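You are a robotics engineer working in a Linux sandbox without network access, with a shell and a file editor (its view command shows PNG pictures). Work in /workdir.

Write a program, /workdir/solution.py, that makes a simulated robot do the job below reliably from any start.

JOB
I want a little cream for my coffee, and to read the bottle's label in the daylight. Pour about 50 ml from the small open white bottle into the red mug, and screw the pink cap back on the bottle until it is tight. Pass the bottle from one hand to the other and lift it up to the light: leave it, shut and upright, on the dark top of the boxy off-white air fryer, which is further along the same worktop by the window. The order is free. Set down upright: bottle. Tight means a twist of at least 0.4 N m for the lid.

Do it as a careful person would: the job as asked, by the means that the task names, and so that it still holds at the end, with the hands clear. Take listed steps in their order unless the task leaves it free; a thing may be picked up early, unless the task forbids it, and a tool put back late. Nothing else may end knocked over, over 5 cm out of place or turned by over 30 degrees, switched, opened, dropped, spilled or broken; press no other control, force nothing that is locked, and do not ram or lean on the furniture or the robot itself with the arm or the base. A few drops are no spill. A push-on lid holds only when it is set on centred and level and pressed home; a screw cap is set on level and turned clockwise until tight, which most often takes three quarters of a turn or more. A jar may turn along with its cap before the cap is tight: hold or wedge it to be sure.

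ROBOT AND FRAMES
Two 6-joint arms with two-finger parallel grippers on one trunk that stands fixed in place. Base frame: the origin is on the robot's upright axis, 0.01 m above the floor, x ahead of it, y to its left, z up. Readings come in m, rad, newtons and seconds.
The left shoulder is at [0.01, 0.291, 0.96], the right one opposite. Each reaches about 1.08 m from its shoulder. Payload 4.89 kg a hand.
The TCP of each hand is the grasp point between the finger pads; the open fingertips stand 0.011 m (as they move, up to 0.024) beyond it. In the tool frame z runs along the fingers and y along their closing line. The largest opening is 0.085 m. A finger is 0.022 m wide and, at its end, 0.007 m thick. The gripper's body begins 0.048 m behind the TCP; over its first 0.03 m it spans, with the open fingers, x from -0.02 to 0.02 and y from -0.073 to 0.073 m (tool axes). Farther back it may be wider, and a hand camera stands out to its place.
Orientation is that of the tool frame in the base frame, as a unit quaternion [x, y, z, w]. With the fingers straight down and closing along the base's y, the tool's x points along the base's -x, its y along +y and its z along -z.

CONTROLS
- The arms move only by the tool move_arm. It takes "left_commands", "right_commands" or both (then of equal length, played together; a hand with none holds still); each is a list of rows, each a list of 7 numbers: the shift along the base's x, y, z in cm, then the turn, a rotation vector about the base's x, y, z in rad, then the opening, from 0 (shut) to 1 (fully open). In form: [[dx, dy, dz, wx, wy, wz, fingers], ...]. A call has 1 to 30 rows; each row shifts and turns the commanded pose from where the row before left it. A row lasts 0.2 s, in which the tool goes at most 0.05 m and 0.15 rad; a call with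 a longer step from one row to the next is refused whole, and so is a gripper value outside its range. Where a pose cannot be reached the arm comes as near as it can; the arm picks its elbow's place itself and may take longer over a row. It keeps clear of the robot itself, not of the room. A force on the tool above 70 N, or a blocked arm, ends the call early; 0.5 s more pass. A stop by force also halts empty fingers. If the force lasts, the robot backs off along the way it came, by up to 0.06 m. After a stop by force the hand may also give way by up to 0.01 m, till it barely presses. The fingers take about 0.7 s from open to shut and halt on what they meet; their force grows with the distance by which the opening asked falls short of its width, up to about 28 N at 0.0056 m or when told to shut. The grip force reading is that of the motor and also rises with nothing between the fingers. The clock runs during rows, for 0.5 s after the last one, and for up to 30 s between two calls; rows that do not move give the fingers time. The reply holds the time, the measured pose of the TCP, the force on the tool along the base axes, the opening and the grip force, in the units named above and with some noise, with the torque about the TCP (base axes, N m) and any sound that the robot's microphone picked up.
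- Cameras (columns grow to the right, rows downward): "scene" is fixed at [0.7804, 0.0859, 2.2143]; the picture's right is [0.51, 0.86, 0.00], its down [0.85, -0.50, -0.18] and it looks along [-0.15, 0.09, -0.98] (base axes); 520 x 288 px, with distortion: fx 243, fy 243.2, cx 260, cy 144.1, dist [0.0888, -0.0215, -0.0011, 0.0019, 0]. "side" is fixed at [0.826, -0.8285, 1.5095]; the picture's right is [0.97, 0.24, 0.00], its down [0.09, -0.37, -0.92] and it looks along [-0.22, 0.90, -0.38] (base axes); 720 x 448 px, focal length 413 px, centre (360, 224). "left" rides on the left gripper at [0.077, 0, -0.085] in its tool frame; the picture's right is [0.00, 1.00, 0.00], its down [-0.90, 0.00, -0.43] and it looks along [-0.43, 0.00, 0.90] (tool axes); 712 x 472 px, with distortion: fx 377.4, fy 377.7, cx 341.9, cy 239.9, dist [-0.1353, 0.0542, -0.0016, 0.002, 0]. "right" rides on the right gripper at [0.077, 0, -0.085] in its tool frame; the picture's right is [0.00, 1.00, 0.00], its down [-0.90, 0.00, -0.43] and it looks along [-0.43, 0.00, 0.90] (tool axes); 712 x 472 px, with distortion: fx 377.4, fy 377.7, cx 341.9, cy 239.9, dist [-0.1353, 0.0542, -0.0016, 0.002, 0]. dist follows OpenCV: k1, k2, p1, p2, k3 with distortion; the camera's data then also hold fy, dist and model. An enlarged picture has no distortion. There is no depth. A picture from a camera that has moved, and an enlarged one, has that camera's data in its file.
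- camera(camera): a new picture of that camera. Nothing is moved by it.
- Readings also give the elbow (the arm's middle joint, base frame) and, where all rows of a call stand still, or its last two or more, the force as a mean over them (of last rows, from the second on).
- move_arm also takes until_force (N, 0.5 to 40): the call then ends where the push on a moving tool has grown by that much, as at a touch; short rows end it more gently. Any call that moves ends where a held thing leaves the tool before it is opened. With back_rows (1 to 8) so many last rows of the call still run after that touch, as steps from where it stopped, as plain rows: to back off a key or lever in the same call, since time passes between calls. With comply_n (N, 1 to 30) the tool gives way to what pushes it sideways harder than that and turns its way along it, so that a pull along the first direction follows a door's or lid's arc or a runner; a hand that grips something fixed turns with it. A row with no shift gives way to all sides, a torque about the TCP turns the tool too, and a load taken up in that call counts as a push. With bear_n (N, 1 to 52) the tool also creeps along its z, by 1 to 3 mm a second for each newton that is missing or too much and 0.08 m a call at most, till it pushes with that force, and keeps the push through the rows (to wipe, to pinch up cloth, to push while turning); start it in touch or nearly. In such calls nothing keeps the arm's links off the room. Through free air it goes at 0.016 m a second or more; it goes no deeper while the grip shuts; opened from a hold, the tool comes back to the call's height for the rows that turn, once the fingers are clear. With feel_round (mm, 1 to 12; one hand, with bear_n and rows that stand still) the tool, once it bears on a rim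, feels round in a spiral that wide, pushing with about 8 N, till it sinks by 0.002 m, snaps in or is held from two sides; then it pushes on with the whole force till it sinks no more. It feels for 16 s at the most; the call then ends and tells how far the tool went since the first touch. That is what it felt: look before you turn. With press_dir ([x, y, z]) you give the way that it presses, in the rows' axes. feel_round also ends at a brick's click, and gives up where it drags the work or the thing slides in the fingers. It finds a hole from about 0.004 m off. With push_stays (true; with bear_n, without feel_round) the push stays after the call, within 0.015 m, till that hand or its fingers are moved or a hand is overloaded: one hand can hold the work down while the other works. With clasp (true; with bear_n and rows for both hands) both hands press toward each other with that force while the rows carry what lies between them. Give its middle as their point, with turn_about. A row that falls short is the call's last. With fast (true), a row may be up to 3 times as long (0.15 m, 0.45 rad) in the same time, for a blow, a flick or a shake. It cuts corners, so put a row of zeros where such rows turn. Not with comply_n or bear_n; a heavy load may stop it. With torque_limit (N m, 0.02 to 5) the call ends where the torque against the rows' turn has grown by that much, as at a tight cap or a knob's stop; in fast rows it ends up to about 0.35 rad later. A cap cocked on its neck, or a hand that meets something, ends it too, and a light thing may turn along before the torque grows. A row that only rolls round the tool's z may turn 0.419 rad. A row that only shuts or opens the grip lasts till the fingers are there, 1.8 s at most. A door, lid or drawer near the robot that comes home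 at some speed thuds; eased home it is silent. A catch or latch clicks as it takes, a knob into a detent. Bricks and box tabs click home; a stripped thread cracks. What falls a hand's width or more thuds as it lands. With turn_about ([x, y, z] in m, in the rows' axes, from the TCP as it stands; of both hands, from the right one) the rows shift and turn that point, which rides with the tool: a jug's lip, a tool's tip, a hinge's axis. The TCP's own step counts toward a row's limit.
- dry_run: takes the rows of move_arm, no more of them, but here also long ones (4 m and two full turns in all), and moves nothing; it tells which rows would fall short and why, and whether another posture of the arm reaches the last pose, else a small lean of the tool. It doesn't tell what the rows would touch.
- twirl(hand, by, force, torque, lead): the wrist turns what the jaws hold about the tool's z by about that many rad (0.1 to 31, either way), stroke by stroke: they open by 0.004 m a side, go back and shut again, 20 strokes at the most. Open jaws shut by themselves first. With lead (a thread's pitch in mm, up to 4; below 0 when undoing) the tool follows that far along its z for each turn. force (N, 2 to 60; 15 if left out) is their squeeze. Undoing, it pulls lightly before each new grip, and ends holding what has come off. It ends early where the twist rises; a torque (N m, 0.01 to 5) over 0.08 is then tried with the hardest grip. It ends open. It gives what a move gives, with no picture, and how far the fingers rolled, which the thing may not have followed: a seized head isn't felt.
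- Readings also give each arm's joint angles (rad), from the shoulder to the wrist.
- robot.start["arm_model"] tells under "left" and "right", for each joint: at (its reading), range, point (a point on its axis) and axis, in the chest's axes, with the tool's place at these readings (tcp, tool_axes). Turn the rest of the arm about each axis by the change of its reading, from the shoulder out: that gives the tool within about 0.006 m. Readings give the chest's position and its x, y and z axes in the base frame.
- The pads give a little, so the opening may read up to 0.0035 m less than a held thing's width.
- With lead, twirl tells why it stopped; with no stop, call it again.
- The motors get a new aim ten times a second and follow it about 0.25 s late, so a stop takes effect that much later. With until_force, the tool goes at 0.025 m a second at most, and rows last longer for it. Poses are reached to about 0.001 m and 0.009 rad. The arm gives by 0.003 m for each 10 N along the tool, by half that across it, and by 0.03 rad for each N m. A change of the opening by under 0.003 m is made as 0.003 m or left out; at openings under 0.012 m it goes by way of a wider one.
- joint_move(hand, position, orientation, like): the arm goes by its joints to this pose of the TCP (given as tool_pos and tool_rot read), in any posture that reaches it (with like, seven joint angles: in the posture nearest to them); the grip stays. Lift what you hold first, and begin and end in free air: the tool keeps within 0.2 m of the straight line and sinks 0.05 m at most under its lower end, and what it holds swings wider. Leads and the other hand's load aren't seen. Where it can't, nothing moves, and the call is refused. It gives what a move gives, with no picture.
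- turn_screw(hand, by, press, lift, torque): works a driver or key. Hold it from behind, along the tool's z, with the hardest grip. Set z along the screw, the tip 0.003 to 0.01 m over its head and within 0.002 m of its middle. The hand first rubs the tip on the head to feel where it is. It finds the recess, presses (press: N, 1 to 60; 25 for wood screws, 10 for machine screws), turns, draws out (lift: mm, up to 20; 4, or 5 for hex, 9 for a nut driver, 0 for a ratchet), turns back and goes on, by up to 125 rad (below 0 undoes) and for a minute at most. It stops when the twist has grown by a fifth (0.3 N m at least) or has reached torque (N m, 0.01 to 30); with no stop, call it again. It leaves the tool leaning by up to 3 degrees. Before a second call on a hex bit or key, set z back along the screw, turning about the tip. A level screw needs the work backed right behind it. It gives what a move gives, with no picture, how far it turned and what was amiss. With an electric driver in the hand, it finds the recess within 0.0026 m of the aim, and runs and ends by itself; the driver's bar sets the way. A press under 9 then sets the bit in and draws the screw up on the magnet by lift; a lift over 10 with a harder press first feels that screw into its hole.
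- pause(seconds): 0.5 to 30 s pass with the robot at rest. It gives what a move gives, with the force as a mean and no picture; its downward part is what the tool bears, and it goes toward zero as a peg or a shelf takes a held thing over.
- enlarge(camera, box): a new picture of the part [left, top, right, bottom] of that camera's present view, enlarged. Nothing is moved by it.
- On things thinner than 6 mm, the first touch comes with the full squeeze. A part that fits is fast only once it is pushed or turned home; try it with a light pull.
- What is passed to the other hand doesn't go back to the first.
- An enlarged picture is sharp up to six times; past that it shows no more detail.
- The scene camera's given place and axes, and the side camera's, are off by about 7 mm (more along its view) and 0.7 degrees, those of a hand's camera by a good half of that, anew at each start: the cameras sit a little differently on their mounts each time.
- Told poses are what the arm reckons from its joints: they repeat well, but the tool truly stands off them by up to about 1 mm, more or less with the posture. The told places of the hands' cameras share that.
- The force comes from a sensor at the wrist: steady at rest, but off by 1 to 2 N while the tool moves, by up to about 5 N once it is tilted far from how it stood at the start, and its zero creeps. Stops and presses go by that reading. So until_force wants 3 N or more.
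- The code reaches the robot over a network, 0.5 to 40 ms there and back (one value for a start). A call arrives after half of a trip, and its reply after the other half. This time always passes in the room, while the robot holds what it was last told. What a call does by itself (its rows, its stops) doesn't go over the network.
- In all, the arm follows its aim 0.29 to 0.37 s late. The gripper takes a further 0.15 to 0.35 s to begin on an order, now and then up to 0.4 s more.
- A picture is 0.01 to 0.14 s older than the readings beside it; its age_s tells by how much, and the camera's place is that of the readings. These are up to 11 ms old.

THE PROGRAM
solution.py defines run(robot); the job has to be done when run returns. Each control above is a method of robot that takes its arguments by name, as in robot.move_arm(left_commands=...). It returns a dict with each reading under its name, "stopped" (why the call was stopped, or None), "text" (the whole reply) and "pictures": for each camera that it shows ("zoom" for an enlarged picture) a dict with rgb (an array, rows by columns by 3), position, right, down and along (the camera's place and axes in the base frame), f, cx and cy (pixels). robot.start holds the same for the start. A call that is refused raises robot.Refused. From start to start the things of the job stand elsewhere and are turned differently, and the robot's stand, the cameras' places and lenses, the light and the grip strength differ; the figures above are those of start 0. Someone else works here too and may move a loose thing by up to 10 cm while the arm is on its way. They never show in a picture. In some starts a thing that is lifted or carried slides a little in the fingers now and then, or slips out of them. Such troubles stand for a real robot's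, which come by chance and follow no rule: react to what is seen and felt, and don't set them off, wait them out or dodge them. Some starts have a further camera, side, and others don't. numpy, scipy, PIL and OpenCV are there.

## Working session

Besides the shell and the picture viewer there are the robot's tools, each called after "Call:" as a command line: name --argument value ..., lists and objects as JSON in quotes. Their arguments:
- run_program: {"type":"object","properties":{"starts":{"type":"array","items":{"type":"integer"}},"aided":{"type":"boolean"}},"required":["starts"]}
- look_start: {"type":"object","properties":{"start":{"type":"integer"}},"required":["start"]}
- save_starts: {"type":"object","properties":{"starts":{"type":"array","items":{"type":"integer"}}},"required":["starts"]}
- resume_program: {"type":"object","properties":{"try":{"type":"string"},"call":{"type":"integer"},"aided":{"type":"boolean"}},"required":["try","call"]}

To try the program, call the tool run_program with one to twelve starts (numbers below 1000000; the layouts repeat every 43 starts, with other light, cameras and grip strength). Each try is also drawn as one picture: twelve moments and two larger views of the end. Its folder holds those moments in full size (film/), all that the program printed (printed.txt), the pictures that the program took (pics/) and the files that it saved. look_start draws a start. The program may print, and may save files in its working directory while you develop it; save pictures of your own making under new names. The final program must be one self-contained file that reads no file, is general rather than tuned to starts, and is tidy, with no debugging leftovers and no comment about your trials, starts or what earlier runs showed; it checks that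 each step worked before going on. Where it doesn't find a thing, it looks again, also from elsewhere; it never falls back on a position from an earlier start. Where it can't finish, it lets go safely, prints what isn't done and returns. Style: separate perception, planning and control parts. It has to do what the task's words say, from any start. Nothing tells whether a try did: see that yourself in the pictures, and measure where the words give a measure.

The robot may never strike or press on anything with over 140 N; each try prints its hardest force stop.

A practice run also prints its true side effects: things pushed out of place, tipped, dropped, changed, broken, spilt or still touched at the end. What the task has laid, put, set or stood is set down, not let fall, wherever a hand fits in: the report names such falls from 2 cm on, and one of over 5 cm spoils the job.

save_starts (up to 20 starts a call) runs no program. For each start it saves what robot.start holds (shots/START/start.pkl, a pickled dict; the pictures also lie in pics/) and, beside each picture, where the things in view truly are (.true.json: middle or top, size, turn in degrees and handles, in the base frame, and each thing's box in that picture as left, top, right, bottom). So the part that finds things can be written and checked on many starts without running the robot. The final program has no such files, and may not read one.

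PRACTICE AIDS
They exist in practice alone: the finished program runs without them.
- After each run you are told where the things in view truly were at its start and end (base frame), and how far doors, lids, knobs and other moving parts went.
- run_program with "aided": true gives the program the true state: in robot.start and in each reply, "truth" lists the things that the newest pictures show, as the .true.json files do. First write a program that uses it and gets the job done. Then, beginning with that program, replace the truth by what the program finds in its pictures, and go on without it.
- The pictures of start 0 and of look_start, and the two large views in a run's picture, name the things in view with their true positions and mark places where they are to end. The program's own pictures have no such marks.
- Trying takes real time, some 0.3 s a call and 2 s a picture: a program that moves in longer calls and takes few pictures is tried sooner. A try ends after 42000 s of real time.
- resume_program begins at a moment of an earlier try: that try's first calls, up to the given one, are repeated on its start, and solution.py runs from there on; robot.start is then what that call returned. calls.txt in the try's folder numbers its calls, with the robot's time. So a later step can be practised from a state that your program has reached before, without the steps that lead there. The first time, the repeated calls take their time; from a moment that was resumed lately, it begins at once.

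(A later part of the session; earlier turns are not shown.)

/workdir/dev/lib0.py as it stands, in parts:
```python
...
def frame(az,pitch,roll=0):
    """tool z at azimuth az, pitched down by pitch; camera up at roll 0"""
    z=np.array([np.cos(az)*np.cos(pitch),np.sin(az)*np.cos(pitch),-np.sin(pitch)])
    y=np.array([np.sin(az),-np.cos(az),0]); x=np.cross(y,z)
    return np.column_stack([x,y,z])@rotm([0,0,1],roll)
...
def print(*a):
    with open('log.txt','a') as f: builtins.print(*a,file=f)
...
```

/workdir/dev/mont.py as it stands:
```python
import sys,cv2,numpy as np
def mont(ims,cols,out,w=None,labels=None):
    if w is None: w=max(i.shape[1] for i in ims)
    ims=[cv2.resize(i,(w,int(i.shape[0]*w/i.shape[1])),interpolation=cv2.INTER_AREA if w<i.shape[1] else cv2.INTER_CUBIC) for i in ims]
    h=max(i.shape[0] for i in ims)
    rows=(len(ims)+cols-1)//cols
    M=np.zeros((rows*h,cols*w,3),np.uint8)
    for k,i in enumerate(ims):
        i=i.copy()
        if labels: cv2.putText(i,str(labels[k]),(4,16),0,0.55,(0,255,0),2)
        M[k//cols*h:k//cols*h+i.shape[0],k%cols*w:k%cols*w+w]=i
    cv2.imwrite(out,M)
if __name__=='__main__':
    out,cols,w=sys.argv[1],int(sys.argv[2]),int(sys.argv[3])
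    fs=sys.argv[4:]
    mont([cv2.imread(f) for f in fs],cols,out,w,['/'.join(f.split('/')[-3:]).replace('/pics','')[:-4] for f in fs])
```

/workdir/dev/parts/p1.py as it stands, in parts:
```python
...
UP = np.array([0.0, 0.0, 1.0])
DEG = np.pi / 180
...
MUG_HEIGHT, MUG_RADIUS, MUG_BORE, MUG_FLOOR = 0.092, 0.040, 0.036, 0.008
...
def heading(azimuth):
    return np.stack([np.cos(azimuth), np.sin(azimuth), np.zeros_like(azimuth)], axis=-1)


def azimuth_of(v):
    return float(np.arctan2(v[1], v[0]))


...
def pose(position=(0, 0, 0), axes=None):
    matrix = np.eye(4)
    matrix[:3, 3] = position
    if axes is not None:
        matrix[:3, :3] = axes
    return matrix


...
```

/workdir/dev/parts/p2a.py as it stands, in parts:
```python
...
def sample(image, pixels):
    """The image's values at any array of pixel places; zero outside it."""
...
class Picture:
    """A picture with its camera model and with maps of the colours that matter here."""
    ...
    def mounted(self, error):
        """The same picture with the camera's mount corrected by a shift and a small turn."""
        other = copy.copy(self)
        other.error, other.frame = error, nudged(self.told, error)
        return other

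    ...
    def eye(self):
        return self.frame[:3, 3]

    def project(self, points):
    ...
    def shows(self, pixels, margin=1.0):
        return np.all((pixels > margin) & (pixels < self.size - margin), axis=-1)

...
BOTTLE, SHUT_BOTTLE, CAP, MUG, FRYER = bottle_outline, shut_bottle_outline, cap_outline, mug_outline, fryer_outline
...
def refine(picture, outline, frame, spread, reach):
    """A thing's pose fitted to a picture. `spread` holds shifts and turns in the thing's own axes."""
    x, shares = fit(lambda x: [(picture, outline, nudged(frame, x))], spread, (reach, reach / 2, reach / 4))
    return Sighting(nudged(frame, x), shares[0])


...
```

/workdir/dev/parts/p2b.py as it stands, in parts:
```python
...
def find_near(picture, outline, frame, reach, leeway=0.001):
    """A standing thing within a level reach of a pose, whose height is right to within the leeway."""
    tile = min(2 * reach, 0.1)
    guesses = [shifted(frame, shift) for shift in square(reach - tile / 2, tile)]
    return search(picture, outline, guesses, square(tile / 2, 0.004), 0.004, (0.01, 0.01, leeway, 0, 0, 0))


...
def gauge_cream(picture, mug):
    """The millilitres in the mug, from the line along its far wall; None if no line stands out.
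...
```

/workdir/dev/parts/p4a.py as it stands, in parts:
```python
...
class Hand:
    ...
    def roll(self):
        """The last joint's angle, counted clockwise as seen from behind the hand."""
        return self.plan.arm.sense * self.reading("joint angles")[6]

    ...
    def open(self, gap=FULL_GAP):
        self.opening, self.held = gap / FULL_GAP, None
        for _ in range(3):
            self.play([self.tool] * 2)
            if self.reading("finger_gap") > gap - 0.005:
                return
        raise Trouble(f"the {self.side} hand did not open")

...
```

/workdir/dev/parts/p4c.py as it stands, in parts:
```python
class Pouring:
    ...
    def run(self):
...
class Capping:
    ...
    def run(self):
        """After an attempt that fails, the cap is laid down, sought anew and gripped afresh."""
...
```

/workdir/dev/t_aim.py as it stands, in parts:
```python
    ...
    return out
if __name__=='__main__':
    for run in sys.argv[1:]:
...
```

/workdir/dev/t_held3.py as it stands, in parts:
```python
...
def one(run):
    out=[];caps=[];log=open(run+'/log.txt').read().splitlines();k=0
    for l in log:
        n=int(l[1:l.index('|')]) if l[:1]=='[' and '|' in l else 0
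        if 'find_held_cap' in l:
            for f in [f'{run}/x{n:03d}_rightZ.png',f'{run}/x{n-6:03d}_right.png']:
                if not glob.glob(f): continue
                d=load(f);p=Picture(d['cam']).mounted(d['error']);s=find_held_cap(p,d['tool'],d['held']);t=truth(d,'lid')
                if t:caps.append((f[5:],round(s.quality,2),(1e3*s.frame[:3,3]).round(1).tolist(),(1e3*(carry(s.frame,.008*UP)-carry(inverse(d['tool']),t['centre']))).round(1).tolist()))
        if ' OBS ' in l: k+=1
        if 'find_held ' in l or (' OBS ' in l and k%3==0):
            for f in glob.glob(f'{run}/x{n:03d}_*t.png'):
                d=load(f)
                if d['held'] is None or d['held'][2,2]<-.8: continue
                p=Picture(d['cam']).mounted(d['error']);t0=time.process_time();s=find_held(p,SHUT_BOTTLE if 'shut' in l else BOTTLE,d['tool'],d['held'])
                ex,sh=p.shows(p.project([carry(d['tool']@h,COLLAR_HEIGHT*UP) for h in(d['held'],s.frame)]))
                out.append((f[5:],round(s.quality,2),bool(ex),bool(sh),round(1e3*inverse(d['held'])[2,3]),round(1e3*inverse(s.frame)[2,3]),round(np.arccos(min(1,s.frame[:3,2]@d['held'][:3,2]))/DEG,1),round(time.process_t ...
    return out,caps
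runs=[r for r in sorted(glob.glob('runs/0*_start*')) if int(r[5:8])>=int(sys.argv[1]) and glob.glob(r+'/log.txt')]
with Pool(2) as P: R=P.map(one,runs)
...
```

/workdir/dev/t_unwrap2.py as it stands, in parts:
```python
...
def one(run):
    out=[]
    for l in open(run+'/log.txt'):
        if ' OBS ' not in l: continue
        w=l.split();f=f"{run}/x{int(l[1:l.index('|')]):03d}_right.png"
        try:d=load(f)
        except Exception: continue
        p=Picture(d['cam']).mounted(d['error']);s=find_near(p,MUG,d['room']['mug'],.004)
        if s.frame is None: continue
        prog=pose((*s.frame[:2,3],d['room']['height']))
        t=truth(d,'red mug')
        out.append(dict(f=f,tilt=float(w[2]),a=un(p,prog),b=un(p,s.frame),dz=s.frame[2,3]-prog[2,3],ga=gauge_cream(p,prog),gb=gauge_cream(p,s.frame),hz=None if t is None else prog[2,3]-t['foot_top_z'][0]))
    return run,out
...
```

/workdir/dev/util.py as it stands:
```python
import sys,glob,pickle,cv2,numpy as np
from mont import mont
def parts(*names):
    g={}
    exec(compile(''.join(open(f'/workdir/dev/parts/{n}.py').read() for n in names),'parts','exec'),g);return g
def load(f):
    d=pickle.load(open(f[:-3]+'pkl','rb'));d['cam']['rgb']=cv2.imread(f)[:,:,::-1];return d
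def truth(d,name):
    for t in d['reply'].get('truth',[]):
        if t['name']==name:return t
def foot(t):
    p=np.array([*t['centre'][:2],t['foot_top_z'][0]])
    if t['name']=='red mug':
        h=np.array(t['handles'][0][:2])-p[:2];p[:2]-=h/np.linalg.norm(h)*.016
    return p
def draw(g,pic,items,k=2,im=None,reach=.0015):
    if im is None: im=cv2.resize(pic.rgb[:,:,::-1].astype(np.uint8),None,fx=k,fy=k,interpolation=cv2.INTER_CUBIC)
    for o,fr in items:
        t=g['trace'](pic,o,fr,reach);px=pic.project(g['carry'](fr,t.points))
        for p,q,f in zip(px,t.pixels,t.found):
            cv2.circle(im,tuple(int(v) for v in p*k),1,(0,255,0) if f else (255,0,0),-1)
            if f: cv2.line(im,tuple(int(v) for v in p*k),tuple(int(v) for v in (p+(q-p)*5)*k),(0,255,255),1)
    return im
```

View /tmp/a.png

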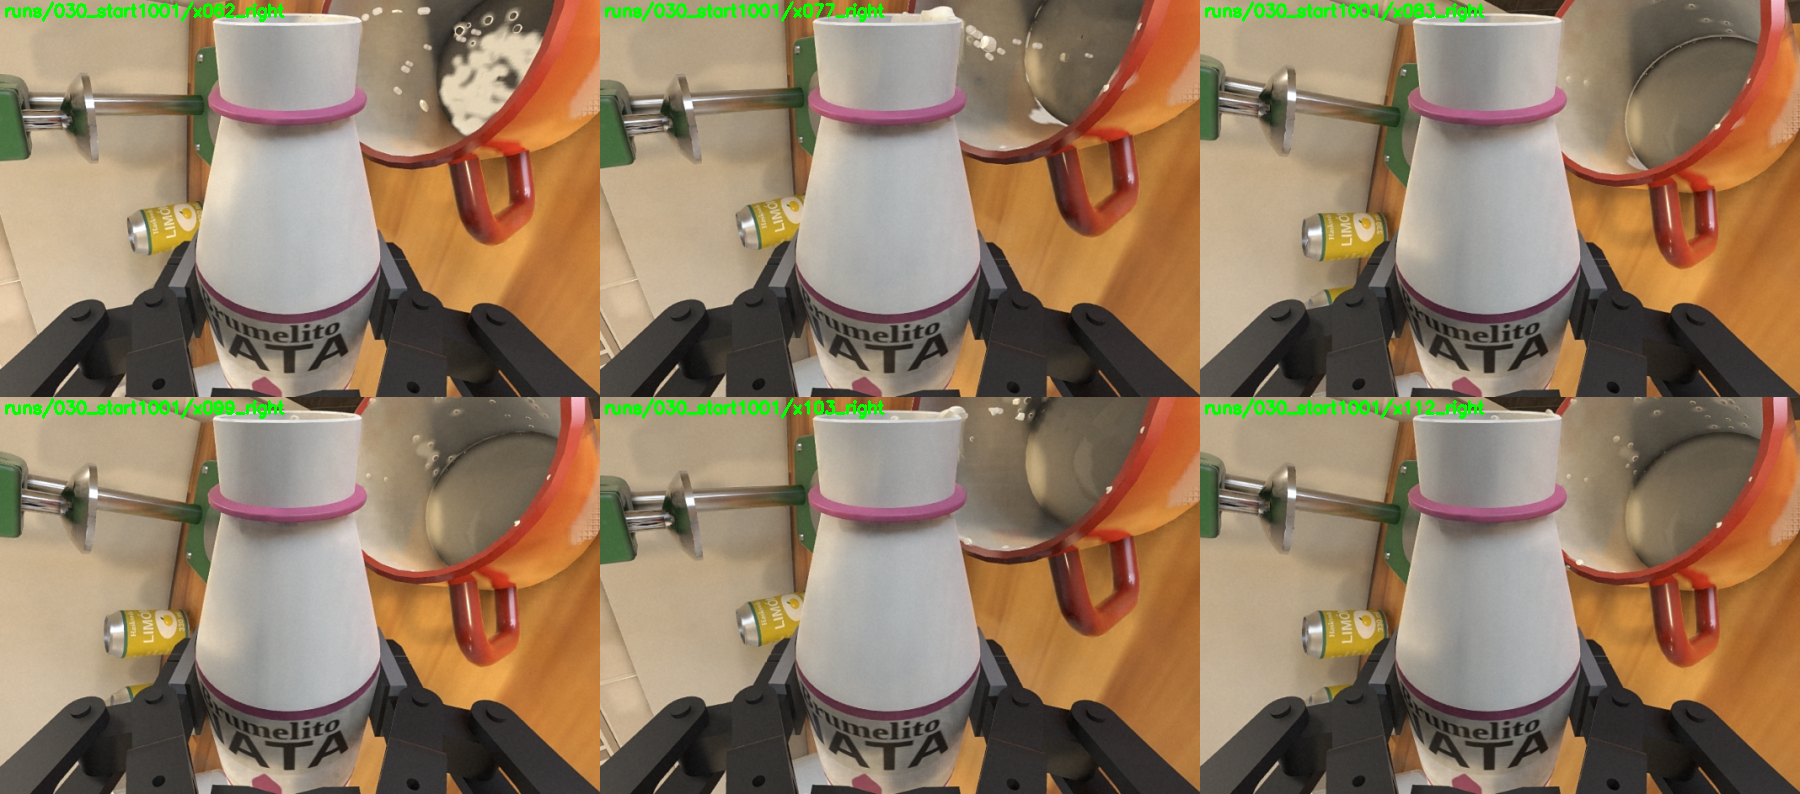

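```bash
cd /workdir; cat > dev/t_tmp.py <<'E'
from util import *
g=parts('p1','p2a','p2b');globals().update(g)
R='runs/030_start1001';fl=[]
for n in (59,62,65,68,71,74,77,80,83,90,93,99,103,106,112):
    d=load(f'{R}/x{n:03d}_right.png');p=Picture(d['cam']).mounted(d['error'])
    s=find_near(p,MUG,d['room']['mug'],.004);m=pose((*s.frame[:2,3],d['room']['height']))
    r=refine(p,MUG,m,(0.01,0.01,0.001,0,0,0),0.004);t=truth(d,'red mug')
    print(n,np.round(d['room']['mug'][:3,3]*1e3,1),np.round(s.frame[:3,3]*1e3,1),round(s.quality,2),np.round(r.frame[:3,3]*1e3,1),round(r.quality,2),gauge_cream(p,m),None if t is None else np.round(foot(t)*1e3,1))
    if n in (65,77,103,112):
        im=draw(g,p,[(MUG,r.frame)],k=3)
        for ml,c in (0,(255,0,0)),(35,(0,0,255)),(50,(0,255,0)):
            for q in p.project(r.frame[:3,3]+(MUG_FLOOR+ml/4071)*UP+MUG_BORE*heading(np.arange(0,360,8)*DEG)): cv2.circle(im,tuple(int(v) for v in q*3),1,c,-1)
        cv2.imwrite(f'/tmp/d{n}.png',im[:750,1150:]);fl.append(f'/tmp/d{n}.png')
E
python3 dev/t_tmp.py; python3 dev/mont.py /tmp/a.png 2 900 /tmp/d{65,77,103,112}.png
```

```text
59 [ 771.6 -461.9  894. ] [ 771.5 -462.1  893.6] 0.42 [ 771.5 -462.1  893.6] 0.43 7.062933708467478e-15 [ 770.  -462.4  893. ]
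62 [ 771.5 -462.1  894. ] [ 771.2 -462.1  893.5] 0.43 [ 771.2 -462.1  893.5] 0.45 0.8143008158104834 [ 770.  -462.4  893. ]
65 [ 771.2 -462.1  894. ] [ 771.5 -462.1  893.4] 0.43 [ 771.5 -462.1  893.5] 0.42 18.728918763640923 [ 770.  -462.4  893. ]
68 [ 771.5 -462.1  894. ] [ 771.4 -461.8  893.7] 0.38 [ 771.4 -461.8  893.8] 0.39 4.885804894862855 [ 770.  -462.4  893. ]
71 [ 771.4 -461.8  894. ] [ 771.4 -462.   893.5] 0.4 [ 771.4 -462.   893.6] 0.39 11.400211421346652 [ 770.  -462.4  893. ]
74 [ 771.4 -462.   894. ] [ 771.6 -461.9  893.6] 0.38 [ 771.6 -461.9  893.6] 0.39 25.24332529012472 [ 770.  -462.4  893. ]
77 [ 771.6 -461.9  894. ] [ 771.5 -462.   893.4] 0.39 [ 771.5 -462.   893.5] 0.41 50.48665058024944 [ 770.  -462.4  893. ]
80 [ 771.5 -462.   894. ] [ 771.5 -462.   893.5] 0.41 [ 771.5 -462.   893.5] 0.43 32.57203263241899 [ 770.  -462.4  893. ]
83 [ 771.5 -462.   894. ] [ 771.5 -462.   893.5] 0.41 [ 771.5 -462.   893.5] 0.43 32.57203263241899 [ 770.  -462.4  893. ]
90 [ 771.6 -462.1  894. ] [ 771.4 -462.   893.6] 0.38 [ 771.4 -462.   893.6] 0.38 54.55815465930181 [ 770.  -462.4  893. ]
93 [ 771.4 -462.   894. ] [ 771.4 -462.2  893.6] 0.46 [ 771.3 -462.1  893.7] 0.49 35.01493507985042 [ 770.  -462.4  893. ]
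99 [ 771.3 -462.2  894. ] [ 771.3 -462.2  893.6] 0.46 [ 771.3 -462.2  893.6] 0.46 36.64353671147137 [ 770.  -462.4  893. ]
103 [ 771.3 -462.2  894. ] [ 771.6 -461.9  893.7] 0.37 [ 771.6 -461.9  893.6] 0.38 52.92955302768086 [ 770.  -462.4  893. ]
106 [ 771.6 -461.9  894. ] [ 771.3 -461.9  893.6] 0.43 [ 771.2 -461.9  893.7] 0.46 None [ 770.  -462.4  893. ]
112 [ 771.4 -461.9  894. ] [ 771.3 -462.3  893.7] 0.44 [ 771.2 -462.3  893.7] 0.47 None [ 770.  -462.4  893. ]
```

View /tmp/a.png

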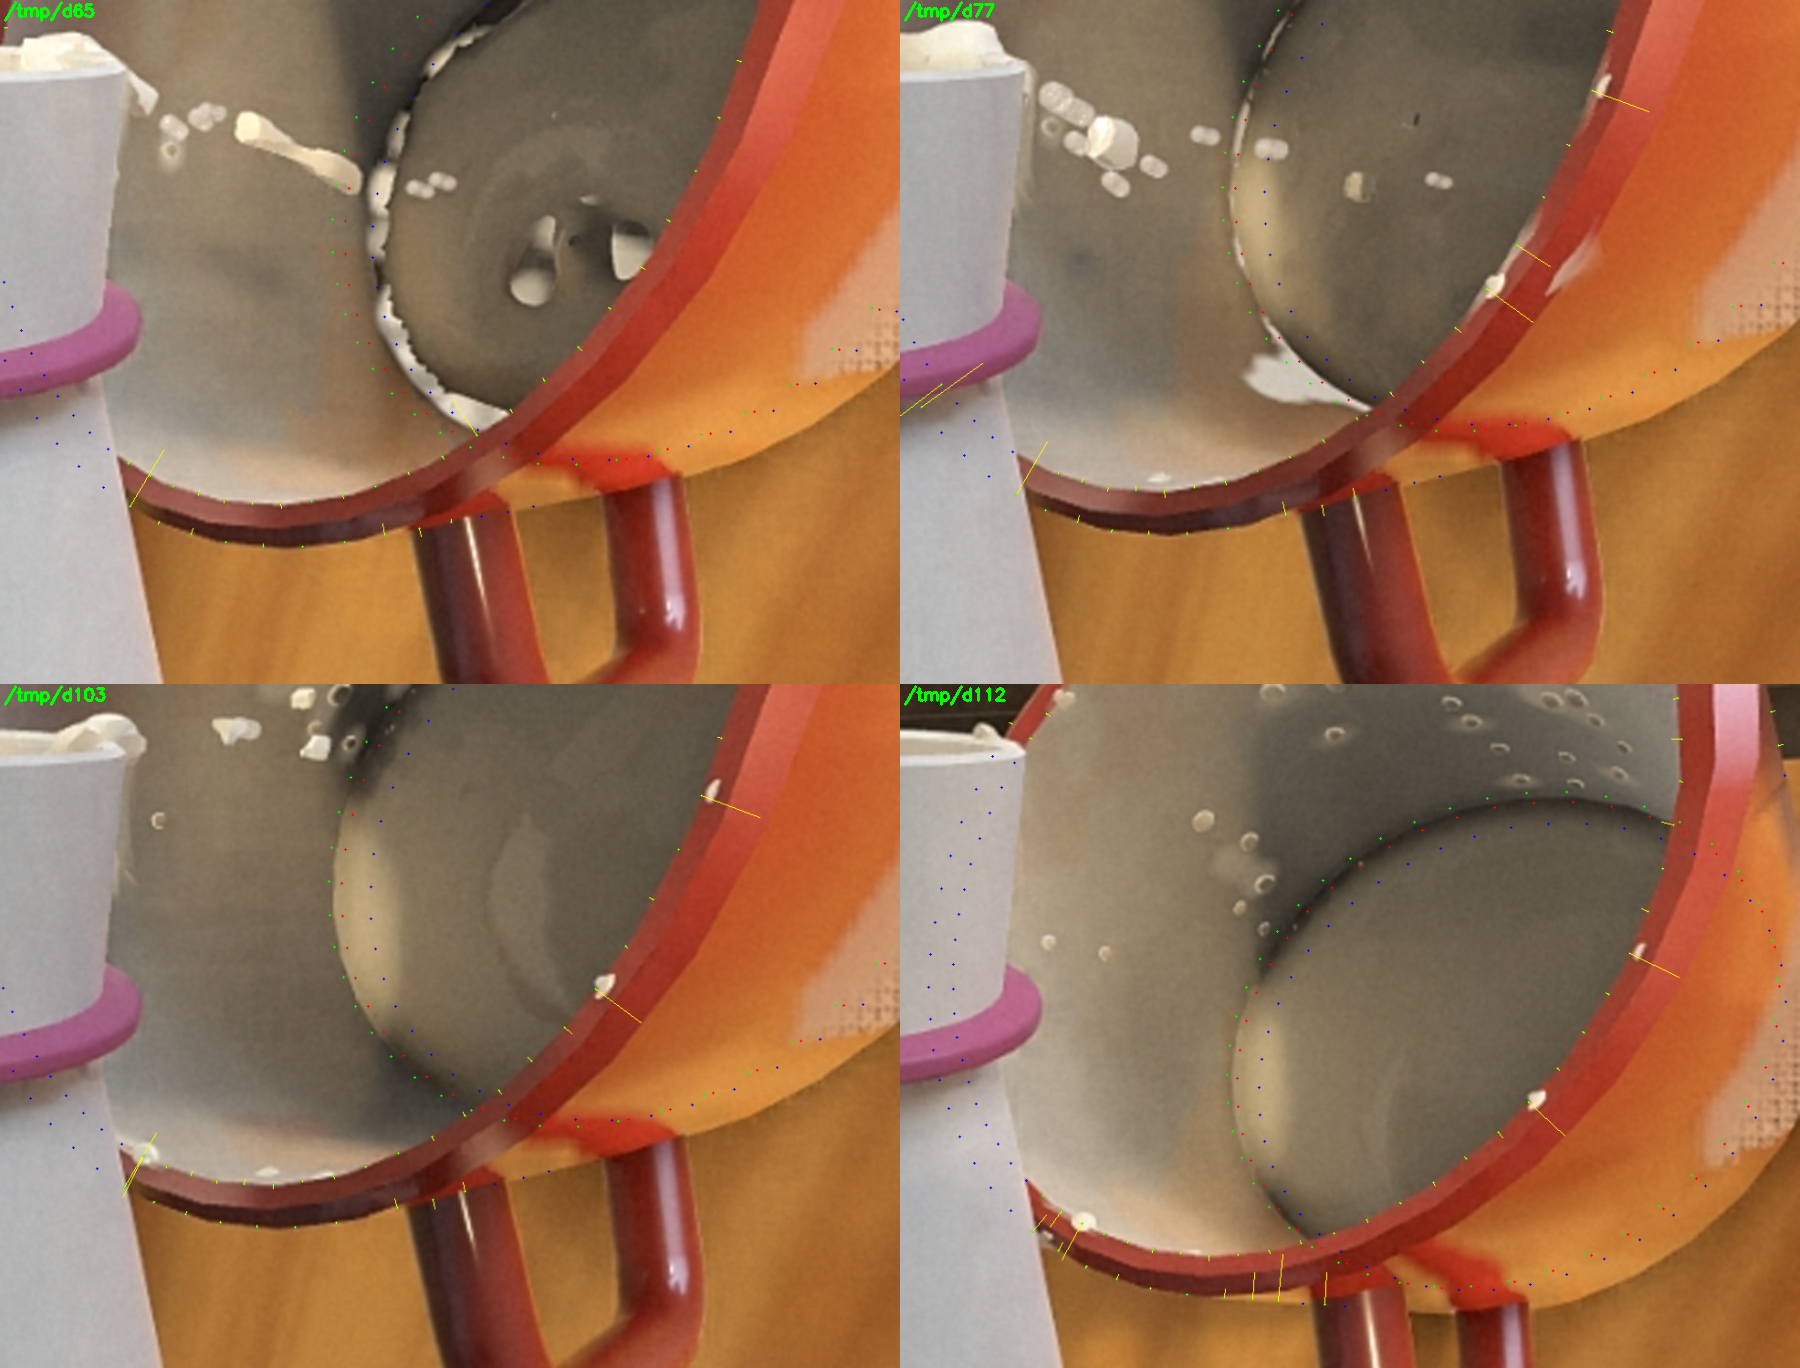

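```bash
cd /workdir; cat > dev/strips.py <<'E'
from util import *
g=parts('p1','p2a','p2b');globals().update(g)
depths=np.arange(-0.006,0.024,0.0002);aside=np.linspace(-80,80,161)*DEG
def strip(f,label):
    d=load(f);p=Picture(d['cam']).mounted(d['error'])
    s=find_near(p,MUG,d['room']['mug'],.004);m=pose((*s.frame[:2,3],d['room']['height']))
    r=refine(p,MUG,m,(0.01,0.01,0.001,0,0,0),0.004).frame[:3,3]
    px=p.project(r+MUG_FLOOR*UP+MUG_BORE*heading(azimuth_of(r-p.eye)+aside)+depths[:,None,None]*UP)
    im=np.clip(sample(p.rgb,px)[::-1,:,::-1]*1.4,0,255).astype(np.uint8);im=cv2.resize(im,None,fx=1.8,fy=1.5)
    for ml in range(0,80,10):
        y=int((0.024-ml/4071)/0.0002*1.5)-1
        for x in 0,140,282: cv2.line(im,(x,y),(x+(8 if ml%50==0 else 3),y),(0,255,0),1)
    cv2.putText(im,label,(4,14),0,.5,(0,255,255),1);return im
def strips(run,last=99):
    L=[l for l in open(run+'/log.txt') if ' OBS ' in l][-last:]
    return [strip(f"{run}/x{int(l[1:l.index('|')]):03d}_right.png",run[-4:]+' '+l.split()[0][1:-1].split('|')[1]+'s '+l.split()[2]+': '+l.split()[4]) for l in L]
def grid(ims,c=6):
    ims=ims+[ims[0]*0]*(-len(ims)%c);cv2.imwrite('/tmp/a.png',np.vstack([np.hstack(ims[i:i+c]) for i in range(0,len(ims),c)]))
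if __name__=='__main__': grid([s for r in sys.argv[2:] for s in strips(r,int(sys.argv[1]))])
E
python3 dev/strips.py 18 runs/030_start1001
```

```text
(no output)
```

View /tmp/a.png

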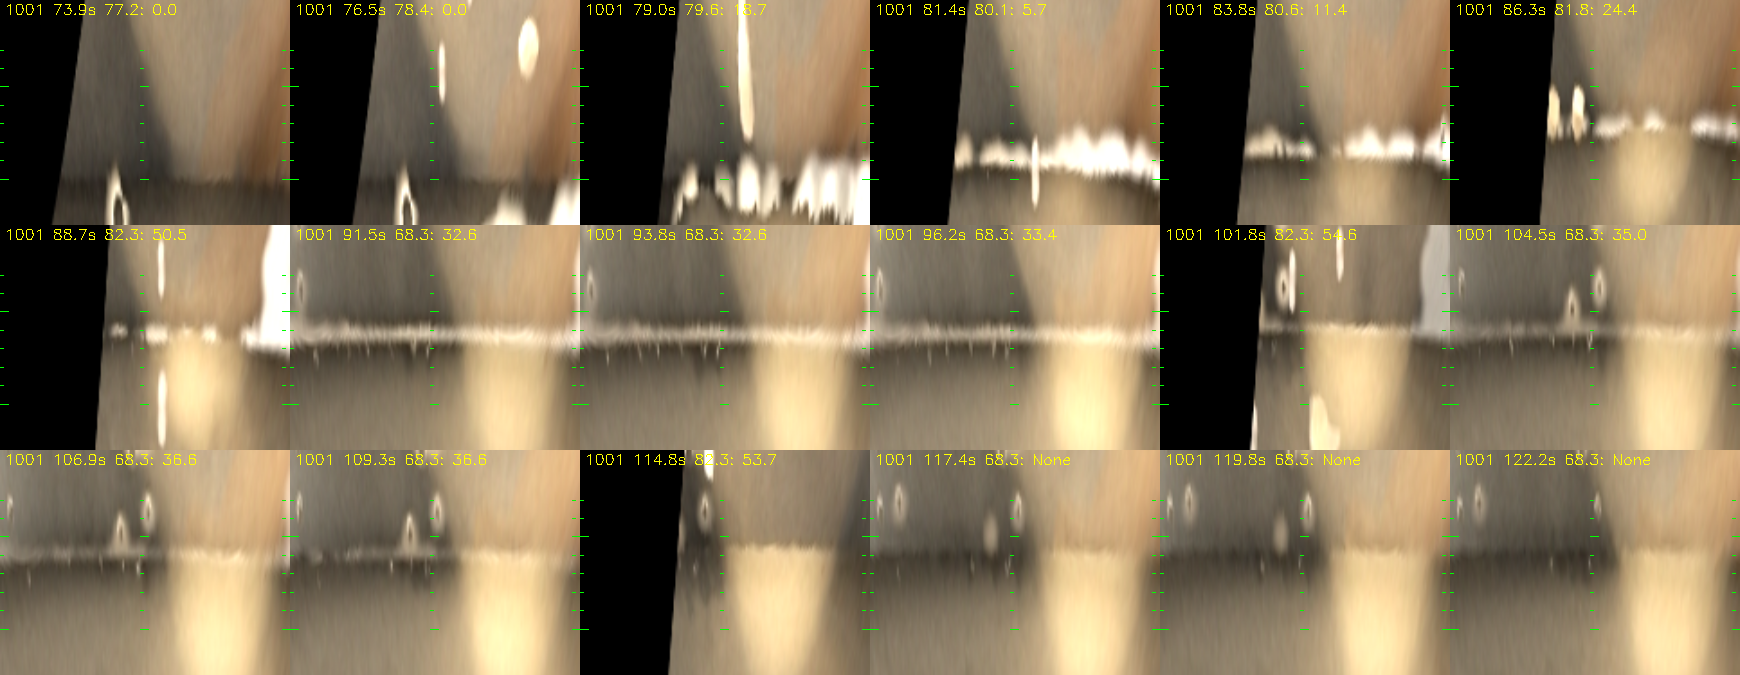

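```bash
cd /workdir; cat > dev/mkwalls.py <<'E'
from util import *
from multiprocessing import Pool
import os
globals().update(parts('p1','p2a','p2b'))
depths=np.arange(-0.010,0.034,0.0002);aside=np.linspace(-80,80,161)*DEG
def one(run):
    out=[]
    for l in open(run+'/log.txt'):
        if ' OBS ' not in l: continue
        w=l.split();f=f"{run}/x{int(l[1:l.index('|')]):03d}_right.png"
        try:d=load(f)
        except Exception: continue
        p=Picture(d['cam']).mounted(d['error']);s=find_near(p,MUG,d['room']['mug'],.004)
        if s.frame is None or s.quality<.2: continue
        m=pose((*s.frame[:2,3],d['room']['height']));r=refine(p,MUG,m,(0.01,0.01,0.001,0,0,0),0.004).frame[:3,3]
        pts=r+MUG_FLOOR*UP+MUG_BORE*heading(azimuth_of(r-p.eye)+aside)+depths[:,None,None]*UP
        px=p.project(pts);k=(r[2]+MUG_HEIGHT-pts[...,2])/(p.eye[2]-pts[...,2]);thru=pts+k[...,None]*(p.eye-pts)
        out.append(dict(f=f,t=float(l[l.index('|')+1:l.index(']')]),tilt=float(w[2]),rgb=sample(p.rgb,px).astype(np.float16),shown=p.shows(px,2),open=np.linalg.norm((thru-r)[...,:2],axis=-1)<MUG_BORE,old=gauge_cream(p,m),scale=np.linalg.norm(px[100,80]-px[101,80])))
    return run,out
R=pickle.load(open('dev/walls.pk','rb')) if os.path.exists('dev/walls.pk') else {}
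runs=[r for r in sorted(glob.glob('runs/0*_start*')) if int(r[5:8])>=15 and glob.glob(r+'/log.txt') and r not in R]
with Pool(4) as P: R.update(P.map(one,runs))
pickle.dump(R,open('dev/walls.pk','wb'));print({k[5:].replace('_start',':'):len(v) for k,v in R.items() if v})
E
time python3 dev/mkwalls.py
```

```text
{'015:431': 29, '015:433': 29, '016:431': 30, '016:433': 28, '017:10': 27, '017:18': 28, '017:473': 29, '017:474': 28, '017:475': 43, '017:478': 29, '017:480': 29, '017:481': 28, '017:482': 29, '017:483': 30, '019:474': 19, '019:476': 21, '019:477': 20, '019:478': 20, '019:482': 19, '019:484': 20, '019:485': 20, '019:486': 20, '019:487': 20, '019:488': 20, '019:489': 20, '020:479': 22, '020:490': 20, '020:493': 19, '020:494': 21, '020:495': 20, '020:496': 22, '020:498': 22, '020:500': 26, '020:501': 21, '020:502': 19, '021:497': 20, '021:498': 20, '021:499': 20, '021:500': 20, '021:504': 21, '021:505': 20, '021:506': 22, '021:507': 19, '021:508': 21, '021:509': 18, '027:509': 21, '028:510': 21, '028:511': 21, '028:512': 22, '028:513': 22, '028:514': 22, '028:515': 21, '028:516': 21, '028:519': 21, '028:521': 20, '028:522': 20, '028:534': 21, '028:546': 23, '030:1001': 25, '030:9009': 20}
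real	0m35.926s
user	1m6.217s
sys	0m2.258s
```

```bash
cd /workdir; cat > dev/walls.py <<'E'
from util import *
from scipy import ndimage
DEG=np.pi/180
R={k[5:].replace('_start',':'):v for k,v in pickle.load(open('/workdir/dev/walls.pk','rb')).items() if v}
depths=np.arange(-0.010,0.034,0.0002);ML=depths*4071.5
def show(e,label,marks=(),lo=20,hi=80,fx=1.25,fy=1.8):
    k=(ML>=lo)&(ML<=hi);a=e['rgb'][k].astype(np.float32);a=a*130/np.median(a[:,60:110])
    im=cv2.resize(np.clip(a[::-1,:,::-1],0,255).astype(np.uint8),None,fx=fx,fy=fy);W=im.shape[1]
    Y=lambda ml:int(round(((ML[k][-1]-ml)/0.8143+.5)*fy))
    for ml in range(0,90,10): cv2.line(im,(0,Y(ml)),(8 if ml%50==0 else 3,Y(ml)),(0,255,0),1)
    for i,(m,c) in enumerate(zip(marks,[(0,0,255),(255,255,0)])):
        if m is not None: cv2.line(im,(W//2+i*12-12,Y(m)),(W//2+i*12-2,Y(m)),c,1)
    cv2.putText(im,label,(4,12),0,.42,(0,255,255),1);return im
def grid(ims,c=9):
    ims=ims+[ims[0]*0]*(-len(ims)%c);cv2.imwrite('/tmp/a.png',np.vstack([np.hstack(ims[i:i+c]) for i in range(0,len(ims),c)]))
if __name__=='__main__': grid([show(v[-1],k,[v[-1]['old']]) for k,v in R.items()])
E
python3 dev/walls.py
```

```text
(no output)
```

View /tmp/a.png

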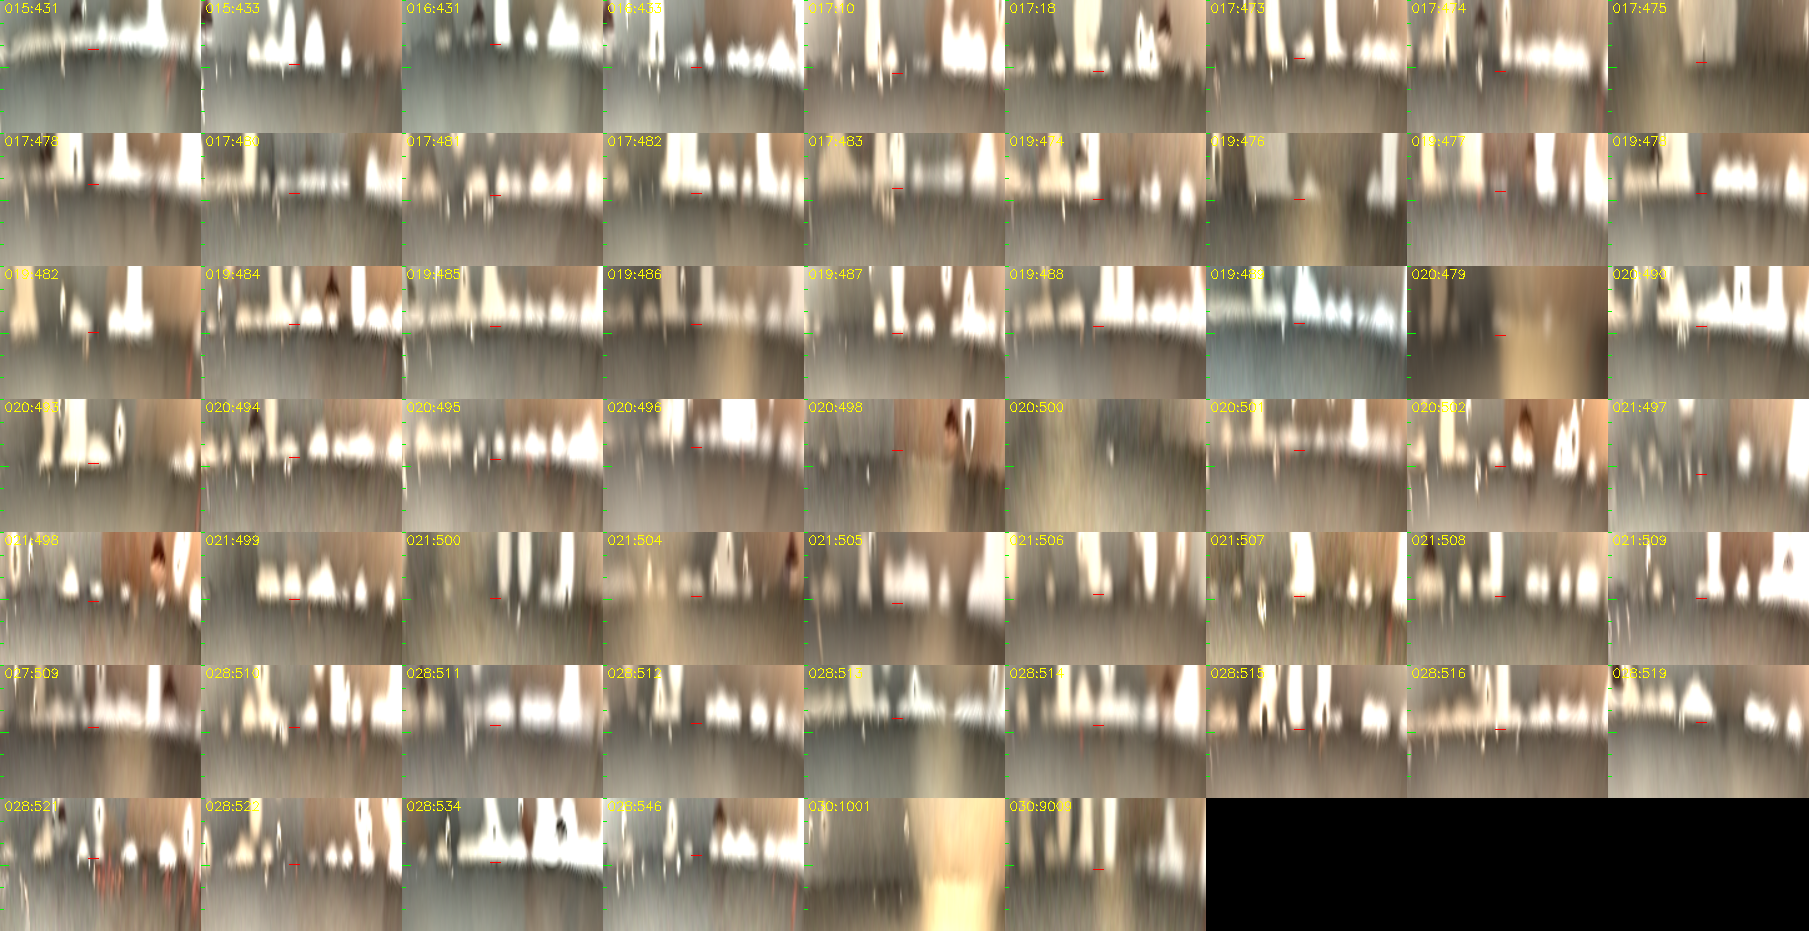

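```bash
cd /workdir; cat > dev/flow.py <<'E'
from walls import *
from scipy.optimize import least_squares
K=[k for k in R]
def prof(v):
    T=np.arange(v[0]['t'],v[-1]['t']+.2,.2);ts=[v[0]['t']];th=[v[0]['tilt']]
    for a,b in zip(v,v[1:]):
        ts+=[min(a['t']+.4,b['t']-1.8),b['t']-1.7];th+=[a['tilt'],b['tilt']]
    return T,np.interp(T,ts,th)
P=[prof(R[k]) for k in K];N=max(len(p[0]) for p in P)
TH=np.array([np.pad(p[1],(0,N-len(p[1])),mode='edge') for p in P])
IDX=[np.round((np.array([e['t'] for e in R[k]])-R[k][0]['t'])/.2).astype(int) for k in K]
def sim(x):
    k,c,p,q=x[:4];t0=x[4:];V=np.zeros(len(K));o=[]
    for i in range(N):
        E=np.maximum(k*(TH[:,i]-t0)+q*((TH[:,i]-81)**2-(t0-81)**2)-V,0);V=V+np.minimum(E,.2*c*(E/10)**p);o.append(V)
    o=np.array(o).T;return [o[j][IDX[j]] for j in range(len(K))]
def fitall(Y):
    def res(x): return np.concatenate([(m-y)[y>12] for m,y in zip(sim(x),Y)])
    r=least_squares(res,np.r_[8,4,1.5,0,np.full(len(K),76.5)],loss='cauchy',f_scale=1.5,max_nfev=40);return r.x,r.fun
if __name__=='__main__':
    Y=[np.array([np.nan if e['old'] is None else e['old'] for e in R[k]]) for k in K]
    x,f=fitall(Y);print(x[:4],np.round(np.percentile(x[4:],[0,10,50,90,100]),1),np.percentile(abs(f),[50,90,99,100]))
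    M=sim(x);pickle.dump(dict(zip(K,M)),open('dev/labels.pk','wb'))
    for k,m,y in zip(K,M,Y):
        if np.sum((abs(m-y)>5)&(m>12))+np.sum(np.isnan(y)&(m>12))>0: print(k,*[f'{a:.0f}/{b:.0f}' for a,b in zip(m,y) if a>1 or b>3])
    print(np.round(sorted(m[-1] for m in M)))
E
time python3 dev/flow.py
```

```text
[9.40423513 1.12627211 1.31584049 0.28890908] [75.6 76.2 76.5 76.9 77.6] [ 1.20832948  4.1144118  20.30737652 21.81491631]
015:431 0/3 0/3 0/3 0/3 0/3 0/3 0/3 0/3 0/3 0/3 0/3 0/3 0/3 0/3 0/3 2/2 6/3 12/0 20/20 29/32 36/38 43/46 49/47 54/55 58/59 59/57 59/57 59/58
015:433 1/0 5/nan 12/nan 20/16 26/24 31/25 37/37 41/37 46/41 49/50 50/50 50/51 50/51
016:431 2/2 6/1 13/6 21/16 30/32 38/36 45/47 50/52 54/52 57/54 60/55 60/60 60/60 60/60
016:433 2/0 6/1 12/2 21/20 28/25 35/51 40/39 45/45 48/48 49/49 49/50 49/50
017:10 1/0 5/0 11/1 19/12 28/28 35/32 41/41 46/50 47/48 47/46 47/47
017:475 2/nan 3/nan 5/nan 8/nan 10/nan 13/6 16/11 20/13 23/15 27/24 30/30 35/35 35/33 35/34 35/34 37/37 40/40 43/45 46/46 49/48 51/51 51/50 51/52 51/52
017:481 2/0 6/0 12/4 20/15 29/30 35/33 41/34 47/41 51/51 52/52 52/52 52/52
017:482 2/1 6/1 13/0 20/21 27/24 35/35 40/40 44/38 49/45 52/51 53/53 53/53 53/53
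019:474 4/0 9/nan 17/15 24/24 32/32 38/36 43/41 48/68 48/50 48/50 48/50
019:478 4/0 10/nan 17/10 26/22 34/36 41/44 45/44 49/46 53/53 53/53 53/53 53/53
019:485 3/0 8/0 16/9 25/27 32/35 38/35 44/46 49/48 53/53 53/54 53/52 53/53
019:486 1/0 5/0 11/0 19/16 26/27 33/34 39/35 45/44 49/44 53/54 53/53 53/54 53/54
019:487 3/0 8/2 15/12 23/24 31/39 36/39 41/41 46/43 49/49 50/50 50/50 50/50
019:488 4/0 9/nan 17/13 25/22 32/27 38/38 44/40 48/44 52/55 52/53 52/53 52/53
020:493 1/0 4/0 10/0 17/12 27/24 34/35 40/38 44/44 49/48 49/52 49/52 49/51
020:494 4/0 9/22 16/11 25/27 33/33 39/44 44/46 48/46 51/49 54/nan 54/53 54/54 54/54
020:495 4/0 10/0 17/13 25/20 34/37 40/40 45/41 49/46 52/52 53/54 53/54 53/53
020:498 3/1 7/0 13/0 21/17 28/22 37/38 38/37 38/38 38/38 42/42 46/46 49/49 50/55 50/55 50/57
020:500 4/3 9/nan 16/19 25/24 32/37 39/42 43/46 47/49 50/50 53/nan 53/51 53/52 53/52 55/nan 57/nan 58/55 58/nan 58/nan
021:500 4/1 9/nan 14/7 21/19 29/26 36/35 41/42 46/45 49/48 49/50 49/50 49/50
021:504 3/0 7/nan 12/6 19/13 28/29 35/39 39/38 44/43 47/45 51/50 51/51 51/51 51/51
021:505 3/0 9/nan 14/4 21/20 28/28 34/33 39/39 44/42 47/47 47/48 47/49 47/48
021:506 3/1 8/nan 14/7 21/22 27/28 33/34 38/38 43/43 46/46 49/48 52/50 52/51 52/51 52/52
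021:508 3/0 8/0 15/9 23/23 31/35 37/37 41/42 45/44 49/46 51/52 52/51 52/52 52/51
021:509 2/4 6/15 11/26 16/34 21/42 24/45 27/47 29/49 29/50 29/51 29/50
028:513 4/0 9/nan 14/6 22/22 28/25 34/35 40/37 45/44 49/47 52/48 54/55 55/56 55/56 55/56
028:514 4/nan 7/nan 11/0 17/11 25/25 32/29 38/38 43/45 46/45 50/46 53/52 53/53 53/53 53/53
028:516 5/0 11/6 19/25 25/29 31/30 38/37 43/44 47/46 50/54 51/52 51/51 51/51
028:521 1/0 4/1 10/0 18/11 26/27 33/30 39/39 44/43 48/46 51/49 51/53 51/53 51/53
028:522 4/2 10/nan 14/7 21/18 29/29 35/34 41/37 46/46 50/49 50/51 50/51 50/50
028:534 3/0 8/nan 13/4 20/15 28/37 34/36 40/42 45/46 48/47 51/51 52/50 52/50 52/51
028:546 4/2 10/nan 17/16 25/24 31/34 37/40 41/43 44/44 47/46 50/47 52/46 54/55 54/55 54/54 54/55
030:1001 4/1 9/19 14/5 19/11 25/25 32/50 33/33 33/33 33/33 36/55 37/35 37/37 37/37 39/53 40/nan 40/nan 40/nan
[29. 40. 46. 47. 47. 47. 47. 48. 48. 48. 48. 48. 49. 49. 49. 49. 50. 50.
 50. 50. 50. 50. 51. 51. 51. 51. 51. 51. 52. 52. 52. 52. 52. 52. 52. 52.
 52. 52. 52. 53. 53. 53. 53. 53. 53. 53. 53. 53. 53. 53. 54. 54. 54. 55.
 55. 56. 58. 58. 59. 60.]/workdir/dev/flow.py:15: RuntimeWarning: divide by zero encountered in power
  E=np.maximum(k*(TH[:,i]-t0)+q*((TH[:,i]-81)**2-(t0-81)**2)-V,0);V=V+np.minimum(E,.2*c*(E/10)**p);o.append(V)

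real	0m12.499s
user	0m15.861s
sys	0m0.188s
```

```bash
cd /workdir; cat > dev/t_g2.py <<'E'
from walls import *
from scipy.optimize import minimize
L=pickle.load(open('dev/labels.pk','rb'));G=ndimage.gaussian_filter
rows=(depths>-0.0041)&(depths<0.03);ml=ML[rows]
def feats(e,half=50):
    cols=e['shown'][rows].all(0)&(abs(np.arange(161)-80)<=half)
    if cols.sum()<25:return None
    rgb=e['rgb'][rows][:,cols].astype(np.float32);w=np.log(rgb.mean(2)+12);hue=np.log(rgb[...,0]+12)-np.log(rgb[...,2]+12)
    F={}
    d=G(w,(2,1.5),order=(1,0));med=ndimage.median_filter(d,(25,1))
    F['old']=np.tanh((d-med)/.03).mean(1)
    F['rise']=np.tanh(np.maximum(0,d-np.maximum(med,0))/.03).mean(1)
    F['rawrise']=np.tanh(np.maximum(0,d)/.03).mean(1)
    F['rawfall']=np.tanh(np.maximum(0,-d)/.03).mean(1)
    F['fall']=np.tanh(np.maximum(0,-d-np.maximum(-med,0))/.03).mean(1)
    d4=G(w,(2,4),order=(1,0))-G(w,(6,4),order=(1,0),mode='nearest')
    F['sharp']=np.tanh(abs(d4)/.01).mean(1)
    F['hue']=np.tanh(abs(G(hue,(2.5,4),order=(1,0)))/.01).mean(1)
    dip=G(w,(12,1.5),mode='nearest')-G(w,(4,1.5));b=np.tanh(dip/.05).mean(1)
    for k in 0,3,7: F[f'band{k}']=np.roll(b,k)
    s=np.tanh(G(w,(5,2),order=(1,0),mode='nearest')/.005).mean(1)
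    for k in -6,14,22,30: F[f'slope{k}']=s[np.clip(np.arange(len(s))-k,0,len(s)-1)]
    t=np.tanh(abs(G(w,(2,1.5),order=(0,2)))/.01).mean(1)
    for k in -8,8,16: F[f'rough{k}']=t[np.clip(np.arange(len(s))-k,0,len(s)-1)]
    return F
D=[(k,i,e,L[k][i]) for k in R if k!='021:509' for i,e in enumerate(R[k])]
FF=[feats(e) for _,_,e,_ in D];D=[d for d,f in zip(D,FF) if f];FF=[f for f in FF if f]
y=np.array([d[3] for d in D]);hi=y>20;use=hi|(y<.5)
T=np.exp(-.5*((ml[None]-y[:,None])/3.5)**2)+1e-4
def train(names):
    X=np.array([[f[n] for n in names] for f in FF]).transpose(0,2,1);Xu,Tu=X[use],T[use];W=np.where(hi[use],1,.3)
    def f(w):
        s=Xu@w;p=np.exp(s-s.max(1,keepdims=True));p/=p.sum(1,keepdims=True);q=p*Tu;z=q.sum(1,keepdims=True)
        return -(W*np.log(z[:,0])).sum()+.01*w@w,np.einsum('nr,nrf->f',W[:,None]*(p-q/z),Xu)+.02*w
    r=minimize(f,np.ones(len(names)),jac=True,method='L-BFGS-B');est=np.maximum(0,ml[(X@r.x).argmax(1)]);er=abs(est-y)
    return r.fun,r.x,[int((er[hi]>t).sum()) for t in(4,6,10)],[int((er[y<.5]>t).sum()) for t in(4,10)]
if __name__=='__main__':
    print(hi.sum(),(y<.5).sum(),train(['old','band7']));cur=[]
    for _ in range(6):
        o=sorted(((train(cur+[n]),n) for n in FF[0] if n not in cur),key=lambda a:a[0][0]);cur.append(o[0][1])
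        print(cur,round(o[0][0][0]),np.round(o[0][0][1],1),o[0][0][2:],[(n,round(r[0])) for r,n in o[1:4]])
E
time python3 dev/t_g2.py
```

```text
567 553 (np.float64(168.9956266598806), array([31.36010621,  1.3288547 ]), [46, 17, 7], [0, 0])
['old'] 170 [33.8] ([45, 17, 5], [0, 0]) [('rise', 170), ('rawrise', 226), ('sharp', 367)]
['old', 'sharp'] 157 [23.3 10.3] ([47, 14, 4], [0, 0]) [('slope22', 160), ('rough-8', 160), ('hue', 161)]
['old', 'sharp', 'band0'] 152 [23.9 13.  -1.8] ([45, 11, 4], [5, 0]) [('rough-8', 153), ('rawfall', 153), ('slope22', 154)]
['old', 'sharp', 'band0', 'slope14'] 142 [18.4 12.  -4.3 -8.5] ([44, 9, 2], [7, 0]) [('hue', 148), ('rough-8', 148), ('slope22', 148)]
['old', 'sharp', 'band0', 'slope14', 'band3'] 140 [16.6 10.5 -6.5 -7.9  3.2] ([47, 10, 2], [12, 0]) [('hue', 140), ('rise', 141), ('rough-8', 141)]
['old', 'sharp', 'band0', 'slope14', 'band3', 'rough-8'] 139 [16.   9.6 -6.5 -7.   3.6  9.1] ([48, 10, 2], [12, 0]) [('rough8', 139), ('hue', 140), ('rise', 140)]
real	0m14.594s
user	0m18.661s
sys	0m1.154s
```

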